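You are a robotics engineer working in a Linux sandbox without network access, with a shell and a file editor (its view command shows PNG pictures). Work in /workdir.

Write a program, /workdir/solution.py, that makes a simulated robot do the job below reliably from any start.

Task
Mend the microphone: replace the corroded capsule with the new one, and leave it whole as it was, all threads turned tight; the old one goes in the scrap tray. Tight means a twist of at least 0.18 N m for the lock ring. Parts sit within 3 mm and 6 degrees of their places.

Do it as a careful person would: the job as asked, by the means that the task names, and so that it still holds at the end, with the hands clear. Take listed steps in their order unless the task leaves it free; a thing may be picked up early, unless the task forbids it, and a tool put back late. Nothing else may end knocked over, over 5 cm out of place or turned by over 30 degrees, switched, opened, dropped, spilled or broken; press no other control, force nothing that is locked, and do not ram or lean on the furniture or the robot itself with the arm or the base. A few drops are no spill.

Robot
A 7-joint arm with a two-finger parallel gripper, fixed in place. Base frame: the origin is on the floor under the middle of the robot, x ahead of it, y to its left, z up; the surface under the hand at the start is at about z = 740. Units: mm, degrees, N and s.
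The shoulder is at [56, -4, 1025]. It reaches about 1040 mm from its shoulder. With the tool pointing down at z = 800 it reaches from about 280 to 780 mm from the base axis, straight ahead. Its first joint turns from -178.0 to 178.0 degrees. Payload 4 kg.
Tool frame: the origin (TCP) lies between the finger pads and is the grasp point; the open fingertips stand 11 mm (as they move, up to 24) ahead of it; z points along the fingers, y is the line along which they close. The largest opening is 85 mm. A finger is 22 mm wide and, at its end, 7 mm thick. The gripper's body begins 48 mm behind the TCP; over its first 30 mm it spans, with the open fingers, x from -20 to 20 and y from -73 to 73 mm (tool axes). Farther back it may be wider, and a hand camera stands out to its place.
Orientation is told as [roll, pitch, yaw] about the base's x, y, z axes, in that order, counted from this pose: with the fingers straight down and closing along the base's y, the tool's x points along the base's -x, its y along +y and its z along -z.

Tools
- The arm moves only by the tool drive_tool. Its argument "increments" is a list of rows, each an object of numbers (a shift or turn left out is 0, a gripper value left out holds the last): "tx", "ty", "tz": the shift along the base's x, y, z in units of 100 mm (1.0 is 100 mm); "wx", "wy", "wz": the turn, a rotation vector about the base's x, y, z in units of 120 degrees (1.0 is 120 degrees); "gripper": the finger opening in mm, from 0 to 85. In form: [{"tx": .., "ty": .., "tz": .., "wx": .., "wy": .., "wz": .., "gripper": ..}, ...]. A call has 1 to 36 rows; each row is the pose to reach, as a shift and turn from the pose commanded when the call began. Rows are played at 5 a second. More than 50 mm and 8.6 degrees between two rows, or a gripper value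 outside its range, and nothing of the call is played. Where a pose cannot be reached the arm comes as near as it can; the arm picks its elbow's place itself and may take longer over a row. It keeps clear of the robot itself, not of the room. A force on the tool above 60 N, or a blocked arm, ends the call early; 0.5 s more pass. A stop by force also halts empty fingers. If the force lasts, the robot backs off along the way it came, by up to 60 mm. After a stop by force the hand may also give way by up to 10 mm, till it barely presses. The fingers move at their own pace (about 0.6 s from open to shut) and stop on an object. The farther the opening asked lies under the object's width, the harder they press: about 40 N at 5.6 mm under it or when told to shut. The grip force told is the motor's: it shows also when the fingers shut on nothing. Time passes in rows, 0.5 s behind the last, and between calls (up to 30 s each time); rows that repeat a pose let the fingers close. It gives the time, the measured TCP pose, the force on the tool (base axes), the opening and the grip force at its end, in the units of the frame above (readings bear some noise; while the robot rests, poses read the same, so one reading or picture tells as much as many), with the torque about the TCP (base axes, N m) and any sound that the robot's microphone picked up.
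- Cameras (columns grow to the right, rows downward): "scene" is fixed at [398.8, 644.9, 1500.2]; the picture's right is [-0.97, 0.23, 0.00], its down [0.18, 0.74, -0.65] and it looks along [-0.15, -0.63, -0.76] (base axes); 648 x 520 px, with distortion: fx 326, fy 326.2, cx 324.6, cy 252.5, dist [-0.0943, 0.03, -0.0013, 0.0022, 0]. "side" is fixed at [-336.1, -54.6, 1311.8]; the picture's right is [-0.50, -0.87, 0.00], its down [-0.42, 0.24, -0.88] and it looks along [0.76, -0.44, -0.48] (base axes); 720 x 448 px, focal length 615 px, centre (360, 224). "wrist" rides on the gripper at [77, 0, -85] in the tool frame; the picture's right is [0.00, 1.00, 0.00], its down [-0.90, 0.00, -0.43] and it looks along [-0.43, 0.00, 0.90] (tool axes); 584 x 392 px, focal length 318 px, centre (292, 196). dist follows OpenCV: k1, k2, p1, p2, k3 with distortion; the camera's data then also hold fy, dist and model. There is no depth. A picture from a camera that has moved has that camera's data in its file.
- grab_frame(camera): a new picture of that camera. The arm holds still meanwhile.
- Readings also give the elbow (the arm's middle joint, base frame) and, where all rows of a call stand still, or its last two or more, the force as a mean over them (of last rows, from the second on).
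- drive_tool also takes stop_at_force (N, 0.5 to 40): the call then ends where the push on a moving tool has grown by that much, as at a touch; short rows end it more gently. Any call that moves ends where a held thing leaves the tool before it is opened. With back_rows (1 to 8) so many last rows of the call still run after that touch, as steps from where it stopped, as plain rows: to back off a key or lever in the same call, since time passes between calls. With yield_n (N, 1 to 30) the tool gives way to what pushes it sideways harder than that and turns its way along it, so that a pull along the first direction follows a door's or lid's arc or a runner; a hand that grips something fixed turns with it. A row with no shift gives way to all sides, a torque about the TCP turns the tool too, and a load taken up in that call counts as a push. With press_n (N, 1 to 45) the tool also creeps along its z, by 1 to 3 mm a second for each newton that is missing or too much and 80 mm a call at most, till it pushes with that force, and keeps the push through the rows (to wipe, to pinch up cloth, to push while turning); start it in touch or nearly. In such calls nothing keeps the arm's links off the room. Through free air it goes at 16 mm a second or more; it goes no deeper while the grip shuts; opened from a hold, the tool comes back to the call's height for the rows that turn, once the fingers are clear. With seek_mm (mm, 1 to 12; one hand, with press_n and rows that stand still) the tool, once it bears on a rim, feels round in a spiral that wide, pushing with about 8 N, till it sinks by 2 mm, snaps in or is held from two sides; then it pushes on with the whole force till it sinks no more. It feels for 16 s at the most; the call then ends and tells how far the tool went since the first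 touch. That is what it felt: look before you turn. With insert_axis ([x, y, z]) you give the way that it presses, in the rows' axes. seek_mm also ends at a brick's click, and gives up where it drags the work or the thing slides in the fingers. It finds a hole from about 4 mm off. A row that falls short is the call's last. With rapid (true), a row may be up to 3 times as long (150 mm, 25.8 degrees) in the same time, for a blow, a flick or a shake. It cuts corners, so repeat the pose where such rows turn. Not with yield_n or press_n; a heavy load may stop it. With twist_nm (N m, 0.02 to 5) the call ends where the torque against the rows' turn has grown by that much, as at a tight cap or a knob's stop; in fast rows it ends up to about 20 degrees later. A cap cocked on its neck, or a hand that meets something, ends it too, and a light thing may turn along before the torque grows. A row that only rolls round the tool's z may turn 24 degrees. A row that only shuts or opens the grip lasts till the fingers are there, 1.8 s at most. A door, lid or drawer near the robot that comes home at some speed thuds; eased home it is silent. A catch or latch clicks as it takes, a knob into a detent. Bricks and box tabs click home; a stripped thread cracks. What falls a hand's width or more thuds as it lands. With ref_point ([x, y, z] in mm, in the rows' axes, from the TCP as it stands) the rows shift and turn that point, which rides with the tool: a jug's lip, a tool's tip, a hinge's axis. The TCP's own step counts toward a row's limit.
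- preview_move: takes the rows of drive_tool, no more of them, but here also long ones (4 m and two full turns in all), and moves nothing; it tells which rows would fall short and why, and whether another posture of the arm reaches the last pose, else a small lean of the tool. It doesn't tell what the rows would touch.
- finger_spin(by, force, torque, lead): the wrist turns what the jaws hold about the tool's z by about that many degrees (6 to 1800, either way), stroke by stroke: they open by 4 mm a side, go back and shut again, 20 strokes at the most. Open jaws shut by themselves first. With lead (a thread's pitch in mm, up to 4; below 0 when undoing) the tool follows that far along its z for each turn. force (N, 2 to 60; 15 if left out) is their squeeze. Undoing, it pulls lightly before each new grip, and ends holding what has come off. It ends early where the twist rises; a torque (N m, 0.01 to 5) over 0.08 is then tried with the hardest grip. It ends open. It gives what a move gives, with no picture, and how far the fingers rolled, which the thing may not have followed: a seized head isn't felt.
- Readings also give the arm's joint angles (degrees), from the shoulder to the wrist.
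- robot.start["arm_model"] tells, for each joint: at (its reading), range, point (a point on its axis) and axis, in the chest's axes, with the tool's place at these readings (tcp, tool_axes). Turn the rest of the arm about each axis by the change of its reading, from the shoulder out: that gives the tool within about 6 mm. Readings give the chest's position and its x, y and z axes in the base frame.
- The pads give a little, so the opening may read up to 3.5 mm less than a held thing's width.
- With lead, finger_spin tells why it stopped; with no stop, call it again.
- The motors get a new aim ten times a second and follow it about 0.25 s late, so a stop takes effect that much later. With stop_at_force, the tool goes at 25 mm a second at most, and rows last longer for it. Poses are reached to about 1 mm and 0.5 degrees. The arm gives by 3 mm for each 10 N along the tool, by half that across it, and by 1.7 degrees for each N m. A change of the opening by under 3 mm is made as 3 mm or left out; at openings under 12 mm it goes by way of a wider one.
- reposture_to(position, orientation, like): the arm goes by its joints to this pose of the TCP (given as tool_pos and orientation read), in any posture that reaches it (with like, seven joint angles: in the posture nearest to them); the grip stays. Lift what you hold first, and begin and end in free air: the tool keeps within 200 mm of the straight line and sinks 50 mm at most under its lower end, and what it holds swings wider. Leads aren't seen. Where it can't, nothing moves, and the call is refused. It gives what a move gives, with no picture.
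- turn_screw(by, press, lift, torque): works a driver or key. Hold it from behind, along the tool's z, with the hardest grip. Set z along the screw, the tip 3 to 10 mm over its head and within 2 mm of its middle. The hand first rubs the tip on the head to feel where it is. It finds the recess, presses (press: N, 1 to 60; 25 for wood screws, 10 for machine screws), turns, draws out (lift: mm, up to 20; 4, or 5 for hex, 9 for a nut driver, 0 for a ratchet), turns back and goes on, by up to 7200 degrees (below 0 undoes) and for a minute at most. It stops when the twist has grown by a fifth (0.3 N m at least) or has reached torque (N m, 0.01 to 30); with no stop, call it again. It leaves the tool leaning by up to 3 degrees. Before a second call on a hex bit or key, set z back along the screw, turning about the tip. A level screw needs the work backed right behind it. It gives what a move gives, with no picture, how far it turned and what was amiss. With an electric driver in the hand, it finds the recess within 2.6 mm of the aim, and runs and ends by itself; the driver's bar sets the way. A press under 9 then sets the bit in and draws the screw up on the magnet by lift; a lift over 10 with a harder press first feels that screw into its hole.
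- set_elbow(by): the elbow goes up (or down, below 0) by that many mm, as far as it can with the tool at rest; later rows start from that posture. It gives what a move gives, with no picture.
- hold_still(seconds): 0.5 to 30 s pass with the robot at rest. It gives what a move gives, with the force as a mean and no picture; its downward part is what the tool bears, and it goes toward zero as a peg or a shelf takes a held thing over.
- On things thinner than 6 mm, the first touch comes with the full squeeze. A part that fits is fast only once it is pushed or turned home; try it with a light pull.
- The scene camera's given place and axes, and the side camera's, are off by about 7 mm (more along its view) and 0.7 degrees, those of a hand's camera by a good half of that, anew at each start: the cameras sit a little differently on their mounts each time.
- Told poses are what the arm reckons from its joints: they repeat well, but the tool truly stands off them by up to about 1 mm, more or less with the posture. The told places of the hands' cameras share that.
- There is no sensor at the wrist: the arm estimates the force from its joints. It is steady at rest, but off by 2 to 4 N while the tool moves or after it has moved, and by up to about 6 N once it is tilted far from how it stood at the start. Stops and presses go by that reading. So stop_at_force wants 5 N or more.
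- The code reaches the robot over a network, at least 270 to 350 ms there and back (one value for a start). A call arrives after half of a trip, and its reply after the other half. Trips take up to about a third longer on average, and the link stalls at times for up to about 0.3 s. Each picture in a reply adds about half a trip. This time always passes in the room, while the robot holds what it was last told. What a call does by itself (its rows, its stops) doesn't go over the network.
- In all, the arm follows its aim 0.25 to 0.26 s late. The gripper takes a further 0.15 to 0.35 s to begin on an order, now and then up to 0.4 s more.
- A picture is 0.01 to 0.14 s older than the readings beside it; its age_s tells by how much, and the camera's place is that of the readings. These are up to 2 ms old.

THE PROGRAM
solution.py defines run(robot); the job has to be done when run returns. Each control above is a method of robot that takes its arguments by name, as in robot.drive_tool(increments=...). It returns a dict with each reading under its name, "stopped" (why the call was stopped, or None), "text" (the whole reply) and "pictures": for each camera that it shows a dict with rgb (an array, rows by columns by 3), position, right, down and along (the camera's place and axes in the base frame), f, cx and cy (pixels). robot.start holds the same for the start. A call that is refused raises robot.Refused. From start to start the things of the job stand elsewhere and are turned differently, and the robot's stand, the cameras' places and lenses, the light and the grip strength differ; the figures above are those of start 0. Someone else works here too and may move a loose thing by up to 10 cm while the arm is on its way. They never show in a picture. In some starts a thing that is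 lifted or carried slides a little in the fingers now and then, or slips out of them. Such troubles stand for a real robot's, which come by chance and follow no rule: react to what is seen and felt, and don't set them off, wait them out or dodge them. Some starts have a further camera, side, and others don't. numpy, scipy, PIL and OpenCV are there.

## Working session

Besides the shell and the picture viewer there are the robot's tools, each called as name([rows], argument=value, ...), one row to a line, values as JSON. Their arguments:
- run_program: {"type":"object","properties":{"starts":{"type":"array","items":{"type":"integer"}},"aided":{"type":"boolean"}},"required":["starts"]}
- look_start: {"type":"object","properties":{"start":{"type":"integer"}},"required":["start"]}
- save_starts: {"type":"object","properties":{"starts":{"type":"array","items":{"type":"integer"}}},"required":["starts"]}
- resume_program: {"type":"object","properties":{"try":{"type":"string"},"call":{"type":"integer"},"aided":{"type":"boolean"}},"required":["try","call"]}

Start 0 reads:
time_s: 0.0
tool_pos: [348.2, -300.1, 1029.6]
orientation: [0.0, 0.0, 0.0]
ft_force: [0.3, 0.0, 0.1]
moment: [0.0, 0.04, 0.01]
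finger_gap: 85.2
finger_force: 0.0
joint angles: [-46.2, 15.9, 0.2, 90.8, -0.1, 73.4, -133.6]
elbow: [135.8, -87.0, 1429.0]
chest position: [0.1, 0.0, 1024.8]
chest axes: [[1.0, 0.0, 0.0], [0.0, 1.0, 0.0], [0.0, 0.0, 1.0]]
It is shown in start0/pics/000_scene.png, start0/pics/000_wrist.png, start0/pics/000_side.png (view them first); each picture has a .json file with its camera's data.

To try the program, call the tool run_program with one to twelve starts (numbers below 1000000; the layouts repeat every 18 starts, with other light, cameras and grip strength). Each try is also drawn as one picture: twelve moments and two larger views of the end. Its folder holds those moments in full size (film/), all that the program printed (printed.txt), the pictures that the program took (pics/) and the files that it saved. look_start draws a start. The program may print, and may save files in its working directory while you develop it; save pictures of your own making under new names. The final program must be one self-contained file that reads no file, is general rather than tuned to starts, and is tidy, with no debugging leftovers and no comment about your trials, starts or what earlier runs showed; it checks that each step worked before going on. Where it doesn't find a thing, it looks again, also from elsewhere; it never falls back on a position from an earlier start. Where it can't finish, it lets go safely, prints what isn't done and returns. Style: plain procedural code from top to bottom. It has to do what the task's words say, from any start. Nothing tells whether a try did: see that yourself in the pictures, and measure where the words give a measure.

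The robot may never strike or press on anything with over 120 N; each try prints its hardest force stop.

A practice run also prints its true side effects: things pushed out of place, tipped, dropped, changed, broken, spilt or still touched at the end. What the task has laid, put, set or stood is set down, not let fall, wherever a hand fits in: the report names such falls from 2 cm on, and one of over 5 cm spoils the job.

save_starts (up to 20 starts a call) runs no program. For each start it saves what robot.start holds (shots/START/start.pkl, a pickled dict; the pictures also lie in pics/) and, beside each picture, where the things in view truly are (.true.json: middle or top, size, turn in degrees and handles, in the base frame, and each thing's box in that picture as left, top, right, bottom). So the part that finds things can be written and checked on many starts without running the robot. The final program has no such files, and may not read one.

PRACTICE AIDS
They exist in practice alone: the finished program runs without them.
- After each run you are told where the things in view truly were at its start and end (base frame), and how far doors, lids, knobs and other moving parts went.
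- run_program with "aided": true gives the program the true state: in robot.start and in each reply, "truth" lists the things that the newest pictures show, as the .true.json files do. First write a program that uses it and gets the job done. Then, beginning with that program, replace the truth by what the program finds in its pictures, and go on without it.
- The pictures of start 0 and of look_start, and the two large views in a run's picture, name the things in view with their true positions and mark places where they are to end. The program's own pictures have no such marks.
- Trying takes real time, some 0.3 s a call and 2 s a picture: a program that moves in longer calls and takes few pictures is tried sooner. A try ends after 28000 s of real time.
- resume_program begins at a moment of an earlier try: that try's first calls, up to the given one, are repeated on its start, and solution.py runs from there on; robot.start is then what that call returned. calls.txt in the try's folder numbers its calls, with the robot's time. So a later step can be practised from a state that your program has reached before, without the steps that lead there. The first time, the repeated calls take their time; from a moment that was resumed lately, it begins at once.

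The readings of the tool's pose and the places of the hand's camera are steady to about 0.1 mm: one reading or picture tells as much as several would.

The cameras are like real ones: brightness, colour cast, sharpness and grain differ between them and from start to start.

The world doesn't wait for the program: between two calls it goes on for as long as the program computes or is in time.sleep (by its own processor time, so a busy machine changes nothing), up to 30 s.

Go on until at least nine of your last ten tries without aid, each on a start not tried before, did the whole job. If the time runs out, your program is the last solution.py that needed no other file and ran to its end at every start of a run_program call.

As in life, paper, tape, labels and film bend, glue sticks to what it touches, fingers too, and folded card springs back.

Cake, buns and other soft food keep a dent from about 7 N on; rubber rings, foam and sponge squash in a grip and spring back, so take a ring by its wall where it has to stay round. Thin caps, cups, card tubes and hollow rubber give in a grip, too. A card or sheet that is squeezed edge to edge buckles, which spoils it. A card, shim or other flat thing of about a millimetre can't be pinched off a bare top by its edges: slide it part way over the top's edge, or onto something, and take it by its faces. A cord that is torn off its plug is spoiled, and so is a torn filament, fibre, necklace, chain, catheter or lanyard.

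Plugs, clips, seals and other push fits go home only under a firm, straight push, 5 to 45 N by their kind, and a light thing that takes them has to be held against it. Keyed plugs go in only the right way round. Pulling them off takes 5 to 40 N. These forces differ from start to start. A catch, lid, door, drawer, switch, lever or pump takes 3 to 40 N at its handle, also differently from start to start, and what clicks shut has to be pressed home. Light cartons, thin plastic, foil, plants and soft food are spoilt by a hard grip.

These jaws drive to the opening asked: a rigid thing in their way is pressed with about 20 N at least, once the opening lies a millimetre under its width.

```bash
cd /workdir; ls -laR . | head -50; cat start0/pics/*.json; nproc; free -g; python3 -V
```

```text
.:
total 16
drwxr-xr-x  4 agent agent 4096 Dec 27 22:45 .
drwxr-xr-x 22 root  root  4096 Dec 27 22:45 ..
drwxr-xr-x  2 agent agent 4096 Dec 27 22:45 pics
drwxr-xr-x  3 agent agent 4096 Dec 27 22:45 start0

./pics:
total 8
drwxr-xr-x 2 agent agent 4096 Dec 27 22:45 .
drwxr-xr-x 4 agent agent 4096 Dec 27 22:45 ..

./start0:
total 12
drwxr-xr-x 3 agent agent 4096 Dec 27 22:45 .
drwxr-xr-x 4 agent agent 4096 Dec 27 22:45 ..
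drwxr-xr-x 2 agent agent 4096 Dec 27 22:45 pics

./start0/pics:
total 1404
drwxr-xr-x 2 agent agent   4096 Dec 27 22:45 .
drwxr-xr-x 3 agent agent   4096 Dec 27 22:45 ..
-rw-r--r-- 1 agent agent    273 Jan  1  1970 000_scene.json
-rw-r--r-- 1 agent agent 532334 Jan  1  1970 000_scene.png
-rw-r--r-- 1 agent agent    195 Jan  1  1970 000_side.json
-rw-r--r-- 1 agent agent 534464 Jan  1  1970 000_side.png
-rw-r--r-- 1 agent agent    193 Jan  1  1970 000_wrist.json
-rw-r--r-- 1 agent agent 348142 Jan  1  1970 000_wrist.png
{"position": [398.8, 644.9, 1500.2], "right": [-0.9722, 0.2343, 0.0], "down": [0.1788, 0.7419, -0.6463], "along": [-0.1514, -0.6283, -0.7631], "f": 326.0, "cx": 324.6, "cy": 252.5, "fy": 326.2, "dist": [-0.0943, 0.03, -0.0013, 0.0022, 0], "model": "radial", "age_s": 0.104}{"position": [-336.1, -54.6, 1311.8], "right": [-0.4973, -0.8676, 0.0], "down": [-0.4184, 0.2399, -0.876], "along": [0.76, -0.4357, -0.4823], "f": 615.4, "cx": 360.0, "cy": 224.0, "age_s": 0.096}{"position": [271.2, -300.6, 1113.3], "right": [0.0004, 1.0, 0.001], "down": [0.9032, -0.0007, 0.4292], "along": [0.4292, 0.0007, -0.9032], "f": 317.9, "cx": 292.0, "cy": 196.0, "age_s": 0.089}2
               total        used        free      shared  buff/cache   available
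Mem:               3           0           3           0           0           3
Swap:              0           0           0
Python 3.13.15
```

View /workdir/start0/pics/000_scene.png

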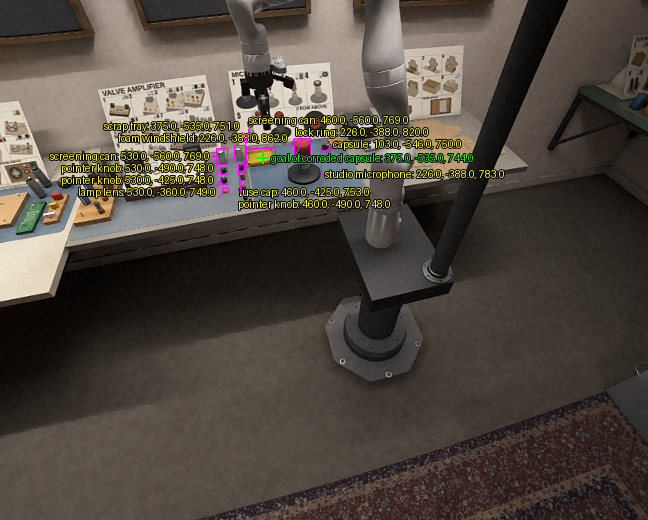

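View /workdir/start0/pics/000_wrist.png

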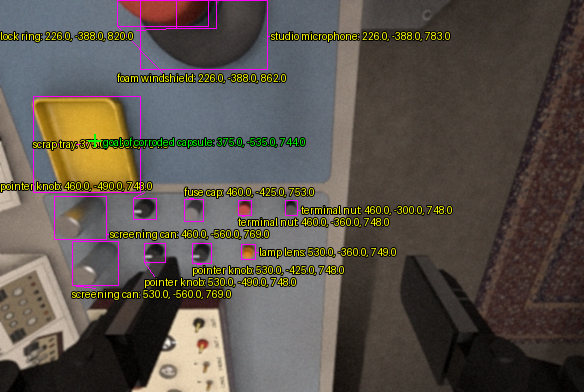

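View /workdir/start0/pics/000_side.png

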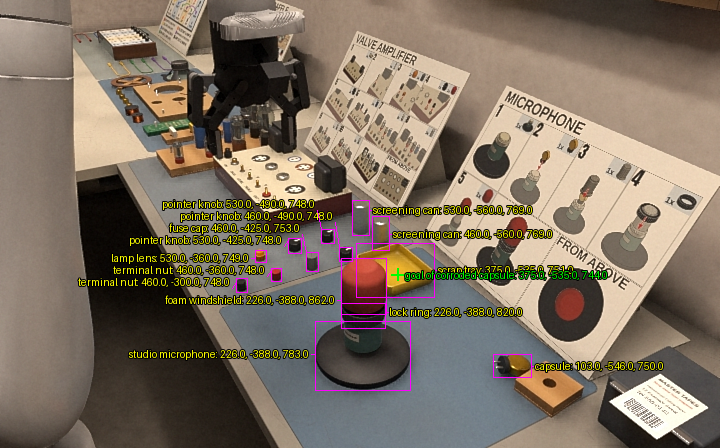

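save_starts(starts=[0,1,2,3,4,5,6,7,8,9,10,11,12,13,14,15,16,17])

```text
shots/0: start.pkl, pics/000_scene.true.json, pics/000_wrist.true.json, pics/000_side.true.json
shots/1: start.pkl, pics/000_scene.true.json, pics/000_wrist.true.json, pics/000_side.true.json
shots/2: start.pkl, pics/000_scene.true.json, pics/000_wrist.true.json, pics/000_side.true.json
shots/3: start.pkl, pics/000_scene.true.json, pics/000_wrist.true.json, pics/000_side.true.json
shots/4: start.pkl, pics/000_scene.true.json, pics/000_wrist.true.json, pics/000_side.true.json
shots/5: start.pkl, pics/000_scene.true.json, pics/000_wrist.true.json, pics/000_side.true.json
shots/6: start.pkl, pics/000_scene.true.json, pics/000_wrist.true.json, pics/000_side.true.json
shots/7: start.pkl, pics/000_scene.true.json, pics/000_wrist.true.json, pics/000_side.true.json
shots/8: start.pkl, pics/000_scene.true.json, pics/000_wrist.true.json, pics/000_side.true.json
shots/9: start.pkl, pics/000_scene.true.json, pics/000_wrist.true.json, pics/000_side.true.json
shots/10: start.pkl, pics/000_scene.true.json, pics/000_wrist.true.json, pics/000_side.true.json
shots/11: start.pkl, pics/000_scene.true.json, pics/000_wrist.true.json, pics/000_side.true.json
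shots/12: start.pkl, pics/000_scene.true.json, pics/000_wrist.true.json, pics/000_side.true.json
shots/13: start.pkl, pics/000_scene.true.json, pics/000_wrist.true.json, pics/000_side.true.json
shots/14: start.pkl, pics/000_scene.true.json, pics/000_wrist.true.json, pics/000_side.true.json
shots/15: start.pkl, pics/000_scene.true.json, pics/000_wrist.true.json, pics/000_side.true.json
shots/16: start.pkl, pics/000_scene.true.json, pics/000_wrist.true.json, pics/000_side.true.json
shots/17: start.pkl, pics/000_scene.true.json, pics/000_wrist.true.json, pics/000_side.true.json
```

```bash
cd /workdir; ls shots/0 shots/0/pics; cat shots/0/pics/000_side.true.json; echo; python3 -c "
import pickle
s=pickle.load(open('shots/0/start.pkl','rb'))
for k,v in s.items():
    if k=='pictures':
        for c,p in v.items(): print(c,{a:(b if a!='rgb' else b.shape) for a,b in p.items()})
    else: print(k,':',v)
"
```

```text
shots/0:
pics
start.pkl

shots/0/pics:
000_scene.json
000_scene.png
000_scene.true.json
000_side.json
000_side.png
000_side.true.json
000_wrist.json
000_wrist.png
000_wrist.true.json
{"time_s": 0.0, "things": [{"name": "studio microphone", "centre": [226.0, -388.0, 783.0], "size": [130.0, 130.0, 86.0], "yaw": -167.0, "tilt": 0, "foot_top_z": [740.0, 826.0], "box": [315, 321, 410, 390]}, {"name": "foam windshield", "centre": [226.0, -388.0, 862.0], "size": [58.0, 58.0, 57.0], "yaw": -167.0, "tilt": 0, "foot_top_z": [834.0, 891.0], "box": [341, 258, 386, 314]}, {"name": "capsule", "centre": [103.0, -546.0, 750.0], "size": [33.0, 24.0, 50.0], "yaw": -20.0, "tilt": 100, "foot_top_z": [734.0, 767.0], "box": [493, 354, 531, 377]}, {"name": "lock ring", "centre": [226.0, -388.0, 820.0], "size": [58.0, 58.0, 16.0], "yaw": -167.0, "tilt": 0, "foot_top_z": [812.0, 828.0],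 "box": [341, 303, 385, 328]}, {"name": "scrap tray", "top": [375.0, -535.0, 744.0], "size": [100.0, 80.0], "yaw": 0.0}, {"name": "terminal nut", "centre": [460.0, -300.0, 748.0], "size": [16.0, 16.0, 16.0], "yaw": 180.0, "tilt": 0, "foot_top_z": [740.0, 756.0], "box": [236, 278, 247, 292]}, {"name": "terminal nut", "centre": [460.0, -360.0, 748.0], "size": [16.0, 16.0, 16.0], "yaw": 180.0, "tilt": 0, "foot_top_z": [740.0, 756.0], "box": [271, 268, 281, 281]}, {"name": "fuse cap", "centre": [460.0, -425.0, 753.0], "size": [19.0, 19.0, 26.0], "yaw": 180.0, "tilt": 0, "foot_top_z": [740.0, 766.0], "box": [306, 252, 318, 271]}, {"name": "lamp lens", "centre": [530.0, -360.0, 749.0], "size": [18.0, 18.0, 18.0], "yaw": 180.0, "tilt": 0, "foot_top_z": [740.0, 758.0], "box": [255, 250, 266, 262]}, {"name": "pointer knob", "centre": [460.0, -490.0, 748.0], "size": [23.0, 23.0, 17.0], "yaw": -180.0, "tilt": 0, "foot_top_z": [740.0, 757.0], "box": [339, 247, 352, 261]}, {"name": "pointer knob", "centre": [530.0, -425.0, 748.0], "size": [23.0, 23.0, 17.0], "yaw": -180.0, "tilt": 0, "foot_top_z": [740.0, 757.0], "box": [288, 238, 301, 253]}, {"name": "scrap tray", "centre": [375.0, -535.0, 751.0], "size": [110.0, 90.0, 22.0], "yaw": 180.0, "tilt": 0, "foot_top_z": [740.0, 762.0], "box": [356, 243, 434, 297]}, {"name": "screening can", "centre": [460.0, -560.0, 769.0], "size": [30.0, 30.0, 58.0], "yaw": -180.0, "tilt": 0, "foot_top_z": [740.0, 798.0], "box": [372, 216, 389, 250]}, {"name": "pointer knob", "centre": [530.0, -490.0, 748.0], "size": [23.0, 23.0, 17.0], "yaw": -180.0, "tilt": 0, "foot_top_z": [740.0, 757.0], "box": [321, 229, 334, 243]}, {"name": "screening can", "centre": [530.0, -560.0, 769.0], "size": [30.0, 30.0, 58.0], "yaw": -180.0, "tilt": 0, "foot_top_z": [740.0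, 798.0], "box": [352, 200, 369, 235]}]}
stopped : None
text : time_s: 0.0
tool_pos: [348.2, -300.1, 1029.6]
orientation: [0.0, 0.0, 0.0]
ft_force: [0.3, 0.0, 0.1]
moment: [0.0, 0.04, 0.01]
finger_gap: 85.2
finger_force: 0.0
joint angles: [-46.2, 15.9, 0.2, 90.8, -0.1, 73.4, -133.6]
elbow: [135.8, -87.0, 1429.0]
chest position: [0.1, 0.0, 1024.8]
chest axes: [[1.0, 0.0, 0.0], [0.0, 1.0, 0.0], [0.0, 0.0, 1.0]]
time_s : 0.0
tool_pos : [348.2, -300.1, 1029.6]
orientation : [0.0, 0.0, 0.0]
ft_force : [0.3, 0.0, 0.1]
moment : [0.0, 0.04, 0.01]
finger_gap : 85.2
finger_force : 0.0
joint angles : [-46.2, 15.9, 0.2, 90.8, -0.1, 73.4, -133.6]
elbow : [135.8, -87.0, 1429.0]
chest position : [0.1, 0.0, 1024.8]
chest axes : [[1.0, 0.0, 0.0], [0.0, 1.0, 0.0], [0.0, 0.0, 1.0]]
scene {'position': array([ 398.8,  644.9, 1500.2]), 'right': array([-0.9722,  0.2343,  0.    ]), 'down': array([ 0.1788,  0.7419, -0.6463]), 'along': array([-0.1514, -0.6283, -0.7631]), 'f': 326.0, 'cx': 324.6, 'cy': 252.5, 'fy': 326.2, 'dist': array([-0.0943,  0.03  , -0.0013,  0.0022,  0.    ]), 'model': 'radial', 'age_s': 0.104, 'rgb': (520, 648, 3)}
wrist {'position': array([ 271.2, -300.6, 1113.3]), 'right': array([4.e-04, 1.e+00, 1.e-03]), 'down': array([ 9.032e-01, -7.000e-04,  4.292e-01]), 'along': array([ 4.292e-01,  7.000e-04, -9.032e-01]), 'f': 317.9, 'cx': 292.0, 'cy': 196.0, 'age_s': 0.089, 'rgb': (392, 584, 3)}
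side {'position': array([-336.1,  -54.6, 1311.8]), 'right': array([-0.4973, -0.8676,  0.    ]), 'down': array([-0.4184,  0.2399, -0.876 ]), 'along': array([ 0.76  , -0.4357, -0.4823]), 'f': 615.4, 'cx': 360.0, 'cy': 224.0, 'age_s': 0.096, 'rgb': (448, 720, 3)}
arm_model : {'at': [-46.17, 15.88, 0.22, 90.8, -0.06, 73.39, -133.57], 'range': [[-175.0, 175.0], [-126.0, 126.0], [-175.0, 175.0], [2.0, 145.0], [-175.0, 175.0], [-117.0, 117.0], [-175.0, 175.0]], 'point': [[60.0, 0.0, -128.4], [56.1, -3.7, 0.0], [91.4, -49.7, 202.3], [135.9, -86.8, 404.7], [278.2, -227.0, 344.8], [348.3, -300.4, 314.4], [348.3, -300.1, 147.0]], 'axis': [[0.0, 0.0, 1.0], [0.7214, 0.6925, 0.0], [-0.1895, 0.1974, -0.9618], [0.724, 0.6898, -0.0011], [-0.6606, 0.6937, 0.2871], [0.7242, 0.6896, 0.0], [0.0008, -0.0009, 1.0]], 'slides': [False, False, False, False, False, False, False], 'tcp': [348.2, -300.0, 4.9], 'tool_axes': [[-1.0, -0.0004, 0.0008], [-0.0004, 1.0, 0.0009], [-0.0008, 0.0009, -1.0]]}
```

```bash
cd /workdir; python3 -c "
import pickle,json,glob
for i in range(18):
    s=pickle.load(open(f'shots/{i}/start.pkl','rb'))
    print(i,s['tool_pos'],s['orientation'],s.get('chest position') or s.get('chest_position'),{c:(p['rgb'].shape,p['position'],round(p['f'])) for c,p in s['pictures'].items()})
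    seen={}
    for f in glob.glob(f'shots/{i}/pics/*.true.json'):
        d=json.load(open(f))
        things = d if isinstance(d,list) else d.get('things',d)
        for t in things:
            if any(k in t['name'] for k in ['micro','capsule','ring','foam','scrap','grill','block','basket']):
                seen[t['name']]={k:v for k,v in t.items() if k not in('name','box')}
    for k,v in seen.items(): print('    ',k,v)
"
```

```text
0 [348.2, -300.1, 1029.6] [0.0, 0.0, 0.0] [0.1, 0.0, 1024.8] {'scene': ((520, 648, 3), array([ 398.8,  644.9, 1500.2]), 326), 'wrist': ((392, 584, 3), array([ 271.2, -300.6, 1113.3]), 318), 'side': ((448, 720, 3), array([-336.1,  -54.6, 1311.8]), 615)}
     studio microphone {'centre': [226.0, -388.0, 783.0], 'size': [130.0, 130.0, 86.0], 'yaw': -167.0, 'tilt': 0, 'foot_top_z': [740.0, 826.0]}
     foam windshield {'centre': [226.0, -388.0, 862.0], 'size': [58.0, 58.0, 57.0], 'yaw': -167.0, 'tilt': 0, 'foot_top_z': [834.0, 891.0]}
     capsule {'centre': [103.0, -546.0, 750.0], 'size': [33.0, 24.0, 50.0], 'yaw': -20.0, 'tilt': 100, 'foot_top_z': [734.0, 767.0]}
     lock ring {'centre': [226.0, -388.0, 820.0], 'size': [58.0, 58.0, 16.0], 'yaw': -167.0, 'tilt': 0, 'foot_top_z': [812.0, 828.0]}
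     scrap tray {'centre': [375.0, -535.0, 751.0], 'size': [110.0, 90.0, 22.0], 'yaw': 180.0, 'tilt': 0, 'foot_top_z': [740.0, 762.0]}
1 [163.9, -339.0, 1120.3] [0.0, 0.0, 0.0] [0.1, 0.1, 1024.9] {'scene': ((520, 648, 3), array([  54.6,  494.8, 1502.3]), 373), 'wrist': ((392, 584, 3), array([  87.4, -339.3, 1203.8]), 318), 'side': ((448, 720, 3), array([ 669.7,  266. , 1363.3]), 548)}
     studio microphone {'centre': [385.0, -309.0, 783.0], 'size': [130.0, 130.0, 86.0], 'yaw': -139.0, 'tilt': 0, 'foot_top_z': [740.0, 826.0]}
     foam windshield {'centre': [385.0, -309.0, 862.0], 'size': [58.0, 58.0, 57.0], 'yaw': -139.0, 'tilt': 0, 'foot_top_z': [834.0, 891.0]}
     capsule {'centre': [275.0, -491.0, 750.0], 'size': [33.0, 24.0, 50.0], 'yaw': -58.0, 'tilt': 100, 'foot_top_z': [734.0, 767.0]}
     lock ring {'centre': [385.0, -309.0, 820.0], 'size': [58.0, 58.0, 16.0], 'yaw': -139.0, 'tilt': 0, 'foot_top_z': [812.0, 828.0]}
     scrap tray {'top': [573.0, -255.0, 744.0], 'size': [100.0, 80.0], 'yaw': 45.0}
     capsule holder {'centre': [350.0, -463.0, 749.0], 'size': [60.0, 60.0, 18.0], 'yaw': -135.0, 'tilt': 0, 'foot_top_z': [740.0, 758.0]}
2 [118.6, -356.9, 1124.8] [0.0, 0.0, 0.0] [-0.1, 0.1, 1024.7] {'scene': ((520, 648, 3), array([ 223.6,  495.4, 1500.7]), 277), 'wrist': ((392, 584, 3), array([  42.4, -357.3, 1208.2]), 318), 'side': ((448, 720, 3), array([-367. ,  -85.8, 1335.1]), 615)}
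     studio microphone {'centre': [107.0, -651.0, 783.0], 'size': [130.0, 130.0, 86.0], 'yaw': 163.0, 'tilt': 0, 'foot_top_z': [740.0, 826.0]}
     foam windshield {'centre': [107.0, -651.0, 862.0], 'size': [58.0, 58.0, 57.0], 'yaw': 163.0, 'tilt': 0, 'foot_top_z': [834.0, 891.0]}
     capsule {'centre': [164.0, -522.0, 750.0], 'size': [33.0, 24.0, 50.0], 'yaw': -143.0, 'tilt': 100, 'foot_top_z': [734.0, 767.0]}
     lock ring {'centre': [107.0, -651.0, 820.0], 'size': [58.0, 58.0, 16.0], 'yaw': 163.0, 'tilt': 0, 'foot_top_z': [812.0, 828.0]}
     scrap tray {'top': [275.0, -635.0, 744.0], 'size': [100.0, 80.0], 'yaw': 0.0}
3 [236.0, -394.2, 1078.3] [0.0, 0.0, 0.0] [0.1, -0.1, 1024.8] {'scene': ((520, 648, 3), array([ 224. ,  643.1, 1344.7]), 297), 'wrist': ((392, 584, 3), array([ 158.9, -394.7, 1161.9]), 318), 'side': ((448, 720, 3), array([ 753.6, -190.6, 1420.2]), 615)}
     studio microphone {'centre': [193.0, -520.0, 783.0], 'size': [130.0, 130.0, 86.0], 'yaw': -178.0, 'tilt': 0, 'foot_top_z': [740.0, 826.0]}
     foam windshield {'centre': [193.0, -520.0, 862.0], 'size': [58.0, 58.0, 57.0], 'yaw': -178.0, 'tilt': 0, 'foot_top_z': [834.0, 891.0]}
     capsule {'centre': [48.0, -685.0, 753.0], 'size': [33.0, 24.0, 50.0], 'yaw': 13.0, 'tilt': 107, 'foot_top_z': [733.0, 773.0]}
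     lock ring {'centre': [193.0, -520.0, 820.0], 'size': [58.0, 58.0, 16.0], 'yaw': -178.0, 'tilt': 0, 'foot_top_z': [812.0, 828.0]}
     scrap tray {'centre': [375.0, -635.0, 751.0], 'size': [110.0, 90.0, 22.0], 'yaw': 180.0, 'tilt': 0, 'foot_top_z': [740.0, 762.0]}
     capsule holder {'centre': [55.0, -629.0, 749.0], 'size': [60.0, 60.0, 18.0], 'yaw': -155.0, 'tilt': 0, 'foot_top_z': [740.0, 758.0]}
4 [476.8, -258.6, 1033.9] [0.0, 0.1, -0.1] [-0.1, -0.0, 1024.7] {'scene': ((520, 648, 3), array([  55.3,  495.1, 1342.7]), 376), 'wrist': ((392, 584, 3), array([ 400.4, -259.3, 1117.2]), 318), 'side': ((448, 720, 3), array([-214.7, -466.8, 1381.1]), 615)}
     studio microphone {'centre': [439.0, -397.0, 783.0], 'size': [130.0, 130.0, 86.0], 'yaw': -134.0, 'tilt': 0, 'foot_top_z': [740.0, 826.0]}
     foam windshield {'centre': [439.0, -397.0, 862.0], 'size': [58.0, 58.0, 57.0], 'yaw': -134.0, 'tilt': 0, 'foot_top_z': [834.0, 891.0]}
     capsule {'centre': [352.0, -570.0, 750.0], 'size': [33.0, 24.0, 50.0], 'yaw': -104.0, 'tilt': 100, 'foot_top_z': [734.0, 767.0]}
     lock ring {'centre': [439.0, -397.0, 820.0], 'size': [58.0, 58.0, 16.0], 'yaw': -134.0, 'tilt': 0, 'foot_top_z': [812.0, 828.0]}
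     scrap tray {'centre': [643.0, -325.0, 751.0], 'size': [110.0, 90.0, 22.0], 'yaw': -135.0, 'tilt': 0, 'foot_top_z': [740.0, 762.0]}
     capsule holder {'centre': [421.0, -534.0, 749.0], 'size': [60.0, 60.0, 18.0], 'yaw': -135.0, 'tilt': 0, 'foot_top_z': [740.0, 758.0]}
5 [418.2, -189.4, 1097.0] [0.0, 0.1, 0.2] [0.1, -0.0, 1024.8] {'scene': ((520, 648, 3), array([  55.6,  495.1, 1503.1]), 322), 'wrist': ((392, 584, 3), array([ 341.7, -188.9, 1180.6]), 318), 'side': ((448, 720, 3), array([-182.3, -297.3, 1481.2]), 615)}
     studio microphone {'centre': [417.0, -305.0, 783.0], 'size': [130.0, 130.0, 86.0], 'yaw': -132.0, 'tilt': 0, 'foot_top_z': [740.0, 826.0]}
     foam windshield {'centre': [417.0, -305.0, 862.0], 'size': [58.0, 58.0, 57.0], 'yaw': -132.0, 'tilt': 0, 'foot_top_z': [834.0, 891.0]}
     capsule {'centre': [305.0, -494.0, 750.0], 'size': [33.0, 24.0, 50.0], 'yaw': 41.0, 'tilt': 100, 'foot_top_z': [734.0, 767.0]}
     lock ring {'centre': [417.0, -305.0, 820.0], 'size': [58.0, 58.0, 16.0], 'yaw': -132.0, 'tilt': 0, 'foot_top_z': [812.0, 828.0]}
     scrap tray {'centre': [537.0, -219.0, 751.0], 'size': [110.0, 90.0, 22.0], 'yaw': -135.0, 'tilt': 0, 'foot_top_z': [740.0, 762.0]}
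6 [389.5, -244.1, 1125.7] [0.0, 0.0, 0.0] [-0.1, -0.0, 1024.8] {'scene': ((520, 648, 3), array([ 403.1, -497.9, 1499.2]), 311), 'wrist': ((392, 584, 3), array([ 312.2, -243.8, 1209. ]), 318), 'side': ((448, 720, 3), array([ 829.9,  214.7, 1305.6]), 560)}
     studio microphone {'centre': [530.0, -377.0, 783.0], 'size': [130.0, 130.0, 86.0], 'yaw': -159.0, 'tilt': 0, 'foot_top_z': [740.0, 826.0]}
     foam windshield {'centre': [530.0, -377.0, 862.0], 'size': [58.0, 58.0, 57.0], 'yaw': -159.0, 'tilt': 0, 'foot_top_z': [834.0, 891.0]}
     capsule {'centre': [407.0, -566.0, 750.0], 'size': [33.0, 24.0, 50.0], 'yaw': -132.0, 'tilt': 100, 'foot_top_z': [734.0, 767.0]}
     lock ring {'centre': [530.0, -377.0, 820.0], 'size': [58.0, 58.0, 16.0], 'yaw': -159.0, 'tilt': 0, 'foot_top_z': [812.0, 828.0]}
     scrap tray {'top': [714.0, -325.0, 744.0], 'size': [100.0, 80.0], 'yaw': 45.0}
7 [272.0, -259.8, 1126.4] [0.0, 0.0, 0.0] [-0.0, 0.1, 1024.9] {'scene': ((520, 648, 3), array([  55. ,  643.9, 1504.4]), 357), 'wrist': ((392, 584, 3), array([ 195.3, -259. , 1209.5]), 318), 'side': ((448, 720, 3), array([ 481.6,  442.1, 1402. ]), 615)}
     studio microphone {'centre': [517.0, -248.0, 783.0], 'size': [130.0, 130.0, 86.0], 'yaw': -145.0, 'tilt': 0, 'foot_top_z': [740.0, 826.0]}
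     foam windshield {'centre': [517.0, -248.0, 862.0], 'size': [58.0, 58.0, 57.0], 'yaw': -145.0, 'tilt': 0, 'foot_top_z': [834.0, 891.0]}
     capsule {'centre': [361.0, -395.0, 750.0], 'size': [33.0, 24.0, 50.0], 'yaw': -48.0, 'tilt': 100, 'foot_top_z': [734.0, 767.0]}
     lock ring {'centre': [517.0, -248.0, 820.0], 'size': [58.0, 58.0, 16.0], 'yaw': -145.0, 'tilt': 0, 'foot_top_z': [812.0, 828.0]}
     scrap tray {'top': [679.0, -148.0, 744.0], 'size': [100.0, 80.0], 'yaw': 45.0}
     capsule holder {'centre': [456.0, -357.0, 749.0], 'size': [60.0, 60.0, 18.0], 'yaw': -135.0, 'tilt': 0, 'foot_top_z': [740.0, 758.0]}
8 [211.8, -408.2, 1067.8] [-0.1, -0.1, 0.0] [0.0, -0.1, 1024.7] {'scene': ((520, 648, 3), array([ 219.8,  493.3, 1341.7]), 322), 'wrist': ((392, 584, 3), array([ 134.8, -408.8, 1151.1]), 318), 'side': ((448, 720, 3), array([-396.3, -239.3, 1335.6]), 615)}
     studio microphone {'centre': [159.0, -611.0, 783.0], 'size': [130.0, 130.0, 86.0], 'yaw': -172.0, 'tilt': 0, 'foot_top_z': [740.0, 826.0]}
     foam windshield {'centre': [159.0, -611.0, 862.0], 'size': [58.0, 58.0, 57.0], 'yaw': -172.0, 'tilt': 0, 'foot_top_z': [834.0, 891.0]}
     capsule {'centre': [17.0, -761.0, 750.0], 'size': [33.0, 24.0, 50.0], 'yaw': 24.0, 'tilt': 100, 'foot_top_z': [734.0, 767.0]}
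     lock ring {'centre': [159.0, -611.0, 820.0], 'size': [58.0, 58.0, 16.0], 'yaw': -172.0, 'tilt': 0, 'foot_top_z': [812.0, 828.0]}
     scrap tray {'centre': [325.0, -685.0, 751.0], 'size': [110.0, 90.0, 22.0], 'yaw': 180.0, 'tilt': 0, 'foot_top_z': [740.0, 762.0]}
9 [150.1, -434.9, 1034.9] [0.0, 0.0, 0.0] [-0.1, 0.1, 1024.7] {'scene': ((520, 648, 3), array([ 397.3,  644.7, 1340.8]), 273), 'wrist': ((392, 584, 3), array([  73.7, -435.1, 1118. ]), 318), 'side': ((448, 720, 3), array([ 970.2, -207.1, 1797.1]), 615)}
     studio microphone {'centre': [282.0, -474.0, 783.0], 'size': [130.0, 130.0, 86.0], 'yaw': 177.0, 'tilt': 0, 'foot_top_z': [740.0, 826.0]}
     foam windshield {'centre': [282.0, -474.0, 862.0], 'size': [58.0, 58.0, 57.0], 'yaw': 177.0, 'tilt': 0, 'foot_top_z': [834.0, 891.0]}
     capsule {'centre': [273.0, -638.0, 750.0], 'size': [33.0, 24.0, 50.0], 'yaw': -54.0, 'tilt': 100, 'foot_top_z': [734.0, 767.0]}
     lock ring {'centre': [282.0, -474.0, 820.0], 'size': [58.0, 58.0, 16.0], 'yaw': 177.0, 'tilt': 0, 'foot_top_z': [812.0, 828.0]}
     scrap tray {'centre': [425.0, -585.0, 751.0], 'size': [110.0, 90.0, 22.0], 'yaw': 180.0, 'tilt': 0, 'foot_top_z': [740.0, 762.0]}
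     capsule holder {'centre': [120.0, -575.0, 749.0], 'size': [60.0, 60.0, 18.0], 'yaw': -180.0, 'tilt': 0, 'foot_top_z': [740.0, 758.0]}
10 [25.0, -375.6, 1109.6] [0.0, 0.0, 0.0] [-0.1, -0.1, 1024.8] {'scene': ((520, 648, 3), array([ 217.1,  493. , 1343.4]), 319), 'wrist': ((392, 584, 3), array([ -51.9, -374.7, 1193.3]), 318), 'side': ((448, 720, 3), array([ 773.3, -274.9, 1476.6]), 521)}
     studio microphone {'centre': [246.0, -548.0, 783.0], 'size': [130.0, 130.0, 86.0], 'yaw': -174.0, 'tilt': 0, 'foot_top_z': [740.0, 826.0]}
     foam windshield {'centre': [246.0, -548.0, 862.0], 'size': [58.0, 58.0, 57.0], 'yaw': -174.0, 'tilt': 0, 'foot_top_z': [834.0, 891.0]}
     capsule {'centre': [165.0, -444.0, 750.0], 'size': [33.0, 24.0, 50.0], 'yaw': -5.0, 'tilt': 100, 'foot_top_z': [734.0, 767.0]}
     lock ring {'centre': [246.0, -548.0, 820.0], 'size': [58.0, 58.0, 16.0], 'yaw': -174.0, 'tilt': 0, 'foot_top_z': [812.0, 828.0]}
     scrap tray {'top': [425.0, -535.0, 744.0], 'size': [100.0, 80.0], 'yaw': 0.0}
     capsule holder {'centre': [120.0, -525.0, 749.0], 'size': [60.0, 60.0, 18.0], 'yaw': -180.0, 'tilt': 0, 'foot_top_z': [740.0, 758.0]}
11 [477.4, -92.1, 1037.7] [0.0, -0.2, 0.1] [-0.0, 0.1, 1024.8] {'scene': ((520, 648, 3), array([  54.1,  646.1, 1500.5]), 302), 'wrist': ((392, 584, 3), array([ 400.8,  -91.6, 1120.3]), 318), 'side': ((448, 720, 3), array([-159. , -374.5, 1446.3]), 615)}
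     studio microphone {'centre': [476.0, -290.0, 783.0], 'size': [130.0, 130.0, 86.0], 'yaw': -133.0, 'tilt': 0, 'foot_top_z': [740.0, 826.0]}
     foam windshield {'centre': [476.0, -290.0, 862.0], 'size': [58.0, 58.0, 57.0], 'yaw': -133.0, 'tilt': 0, 'foot_top_z': [834.0, 891.0]}
     capsule {'centre': [314.0, -395.0, 750.0], 'size': [33.0, 24.0, 50.0], 'yaw': -143.0, 'tilt': 100, 'foot_top_z': [734.0, 767.0]}
     lock ring {'centre': [476.0, -290.0, 820.0], 'size': [58.0, 58.0, 16.0], 'yaw': -133.0, 'tilt': 0, 'foot_top_z': [812.0, 828.0]}
     scrap tray {'centre': [643.0, -184.0, 751.0], 'size': [110.0, 90.0, 22.0], 'yaw': -135.0, 'tilt': 0, 'foot_top_z': [740.0, 762.0]}
     capsule holder {'centre': [311.0, -327.0, 749.0], 'size': [60.0, 60.0, 18.0], 'yaw': -140.0, 'tilt': 0, 'foot_top_z': [740.0, 758.0]}
12 [373.1, -268.4, 1133.9] [0.0, 0.0, 0.0] [0.2, 0.2, 1024.9] {'scene': ((520, 648, 3), array([ 397.9,  643.1, 1342.5]), 341), 'wrist': ((392, 584, 3), array([ 295.5, -268.4, 1216.6]), 318), 'side': ((448, 720, 3), array([ 674. ,  -53.4, 1385.3]), 615)}
     studio microphone {'centre': [125.0, -526.0, 783.0], 'size': [130.0, 130.0, 86.0], 'yaw': 177.0, 'tilt': 0, 'foot_top_z': [740.0, 826.0]}
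     foam windshield {'centre': [125.0, -526.0, 862.0], 'size': [58.0, 58.0, 57.0], 'yaw': 177.0, 'tilt': 0, 'foot_top_z': [834.0, 891.0]}
     capsule {'centre': [78.0, -668.0, 750.0], 'size': [33.0, 24.0, 50.0], 'yaw': -119.0, 'tilt': 100, 'foot_top_z': [734.0, 767.0]}
     lock ring {'centre': [125.0, -526.0, 820.0], 'size': [58.0, 58.0, 16.0], 'yaw': 177.0, 'tilt': 0, 'foot_top_z': [812.0, 828.0]}
     scrap tray {'top': [275.0, -635.0, 744.0], 'size': [100.0, 80.0], 'yaw': 0.0}
13 [215.8, -405.7, 1081.2] [0.0, 0.0, 0.0] [0.1, -0.0, 1024.7] {'scene': ((520, 648, 3), array([  52.5,  493.1, 1342.8]), 341), 'wrist': ((392, 584, 3), array([ 138.2, -405.4, 1164.8]), 318), 'side': ((448, 720, 3), array([ 654. ,  266.8, 1408.8]), 531)}
     studio microphone {'centre': [438.0, -289.0, 783.0], 'size': [130.0, 130.0, 86.0], 'yaw': -142.0, 'tilt': 0, 'foot_top_z': [740.0, 826.0]}
     foam windshield {'centre': [438.0, -289.0, 862.0], 'size': [58.0, 58.0, 57.0], 'yaw': -142.0, 'tilt': 0, 'foot_top_z': [834.0, 891.0]}
     capsule {'centre': [359.0, -468.0, 750.0], 'size': [33.0, 24.0, 50.0], 'yaw': -109.0, 'tilt': 100, 'foot_top_z': [734.0, 767.0]}
     lock ring {'centre': [438.0, -289.0, 820.0], 'size': [58.0, 58.0, 16.0], 'yaw': -142.0, 'tilt': 0, 'foot_top_z': [812.0, 828.0]}
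     scrap tray {'top': [573.0, -184.0, 744.0], 'size': [100.0, 80.0], 'yaw': 45.0}
     capsule holder {'centre': [350.0, -393.0, 749.0], 'size': [60.0, 60.0, 18.0], 'yaw': -135.0, 'tilt': 0, 'foot_top_z': [740.0, 758.0]}
14 [-112.3, -359.4, 1056.6] [0.0, 0.0, 0.0] [0.0, 0.0, 1024.7] {'scene': ((520, 648, 3), array([ 396.1, -501.4, 1499.4]), 321), 'wrist': ((392, 584, 3), array([-189.8, -359.7, 1139.8]), 318), 'side': ((448, 720, 3), array([ 697.5, -101.1, 1370.9]), 615)}
     studio microphone {'centre': [175.0, -571.0, 783.0], 'size': [130.0, 130.0, 86.0], 'yaw': -163.0, 'tilt': 0, 'foot_top_z': [740.0, 826.0]}
     foam windshield {'centre': [175.0, -571.0, 862.0], 'size': [58.0, 58.0, 57.0], 'yaw': -163.0, 'tilt': 0, 'foot_top_z': [834.0, 891.0]}
     capsule {'centre': [183.0, -447.0, 750.0], 'size': [33.0, 24.0, 50.0], 'yaw': 112.0, 'tilt': 100, 'foot_top_z': [734.0, 767.0]}
     lock ring {'centre': [175.0, -571.0, 820.0], 'size': [58.0, 58.0, 16.0], 'yaw': -163.0, 'tilt': 0, 'foot_top_z': [812.0, 828.0]}
     scrap tray {'top': [325.0, -585.0, 744.0], 'size': [100.0, 80.0], 'yaw': 0.0}
     capsule holder {'centre': [20.0, -575.0, 749.0], 'size': [60.0, 60.0, 18.0], 'yaw': -180.0, 'tilt': 0, 'foot_top_z': [740.0, 758.0]}
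15 [415.4, -196.8, 1132.7] [0.1, 0.0, 0.1] [-0.0, 0.1, 1024.8] {'scene': ((520, 648, 3), array([ 397.1,  642.5, 1345.5]), 277), 'wrist': ((392, 584, 3), array([ 339. , -197.7, 1215.7]), 318), 'side': ((448, 720, 3), array([ 818.2,  -88.1, 1367.2]), 615)}
     studio microphone {'centre': [214.0, -605.0, 783.0], 'size': [130.0, 130.0, 86.0], 'yaw': -170.0, 'tilt': 0, 'foot_top_z': [740.0, 826.0]}
     foam windshield {'centre': [214.0, -605.0, 862.0], 'size': [58.0, 58.0, 57.0], 'yaw': -170.0, 'tilt': 0, 'foot_top_z': [834.0, 891.0]}
     capsule {'centre': [191.0, -444.0, 750.0], 'size': [33.0, 24.0, 50.0], 'yaw': 71.0, 'tilt': 100, 'foot_top_z': [734.0, 767.0]}
     lock ring {'centre': [214.0, -605.0, 820.0], 'size': [58.0, 58.0, 16.0], 'yaw': -170.0, 'tilt': 0, 'foot_top_z': [812.0, 828.0]}
     scrap tray {'top': [375.0, -585.0, 744.0], 'size': [100.0, 80.0], 'yaw': 0.0}
16 [152.2, -433.9, 1033.1] [-0.1, 0.0, 0.1] [0.0, -0.2, 1024.7] {'scene': ((520, 648, 3), array([ 402.8,  642.7, 1344.2]), 342), 'wrist': ((392, 584, 3), array([  75.5, -433.5, 1116.6]), 318), 'side': ((448, 720, 3), array([ 692.5, -236.3, 1465.9]), 615)}
     studio microphone {'centre': [144.0, -447.0, 783.0], 'size': [130.0, 130.0, 86.0], 'yaw': 177.0, 'tilt': 0, 'foot_top_z': [740.0, 826.0]}
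     foam windshield {'centre': [144.0, -447.0, 862.0], 'size': [58.0, 58.0, 57.0], 'yaw': 177.0, 'tilt': 0, 'foot_top_z': [834.0, 891.0]}
     capsule {'centre': [174.0, -595.0, 750.0], 'size': [33.0, 24.0, 50.0], 'yaw': 129.0, 'tilt': 100, 'foot_top_z': [734.0, 767.0]}
     lock ring {'centre': [144.0, -447.0, 820.0], 'size': [58.0, 58.0, 16.0], 'yaw': 177.0, 'tilt': 0, 'foot_top_z': [812.0, 828.0]}
     scrap tray {'centre': [275.0, -585.0, 751.0], 'size': [110.0, 90.0, 22.0], 'yaw': 180.0, 'tilt': 0, 'foot_top_z': [740.0, 762.0]}
     capsule holder {'centre': [-30.0, -575.0, 749.0], 'size': [60.0, 60.0, 18.0], 'yaw': -180.0, 'tilt': 0, 'foot_top_z': [740.0, 758.0]}
17 [481.1, -249.0, 1077.4] [0.0, 0.0, 0.0] [-0.4, -0.1, 1024.7] {'scene': ((520, 648, 3), array([ 216.5,  642.5, 1346.4]), 277), 'wrist': ((392, 584, 3), array([ 404.2, -248.6, 1160.9]), 318), 'side': ((448, 720, 3), array([-603. , -280.3, 1676.1]), 615)}
     studio microphone {'centre': [216.0, -597.0, 783.0], 'size': [130.0, 130.0, 86.0], 'yaw': -168.0, 'tilt': 0, 'foot_top_z': [740.0, 826.0]}
     foam windshield {'centre': [216.0, -597.0, 862.0], 'size': [58.0, 58.0, 57.0], 'yaw': -168.0, 'tilt': 0, 'foot_top_z': [834.0, 891.0]}
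     capsule {'centre': [101.0, -626.0, 750.0], 'size': [33.0, 24.0, 50.0], 'yaw': 8.0, 'tilt': 100, 'foot_top_z': [734.0, 767.0]}
     lock ring {'centre': [216.0, -597.0, 820.0], 'size': [58.0, 58.0, 16.0], 'yaw': -168.0, 'tilt': 0, 'foot_top_z': [812.0, 828.0]}
     scrap tray {'top': [325.0, -735.0, 744.0], 'size': [100.0, 80.0], 'yaw': 0.0}
```

```bash
cd /workdir; mkdir -p v; python3 -c "
from PIL import Image
for k in range(3):
    W=Image.new('RGB',(720*2,448*3))
    for j in range(6):
        im=Image.open(f'shots/{k*6+j}/pics/000_side.png'); W.paste(im,((j%2)*720,(j//2)*448))
    W.save(f'v/side{k}.png')
im=Image.open('shots/0/pics/000_side.png').crop((300,80,700,440)).resize((1400,1260),Image.LANCZOS); im.save('v/z0.png')
"
```

```text
(no output)
```

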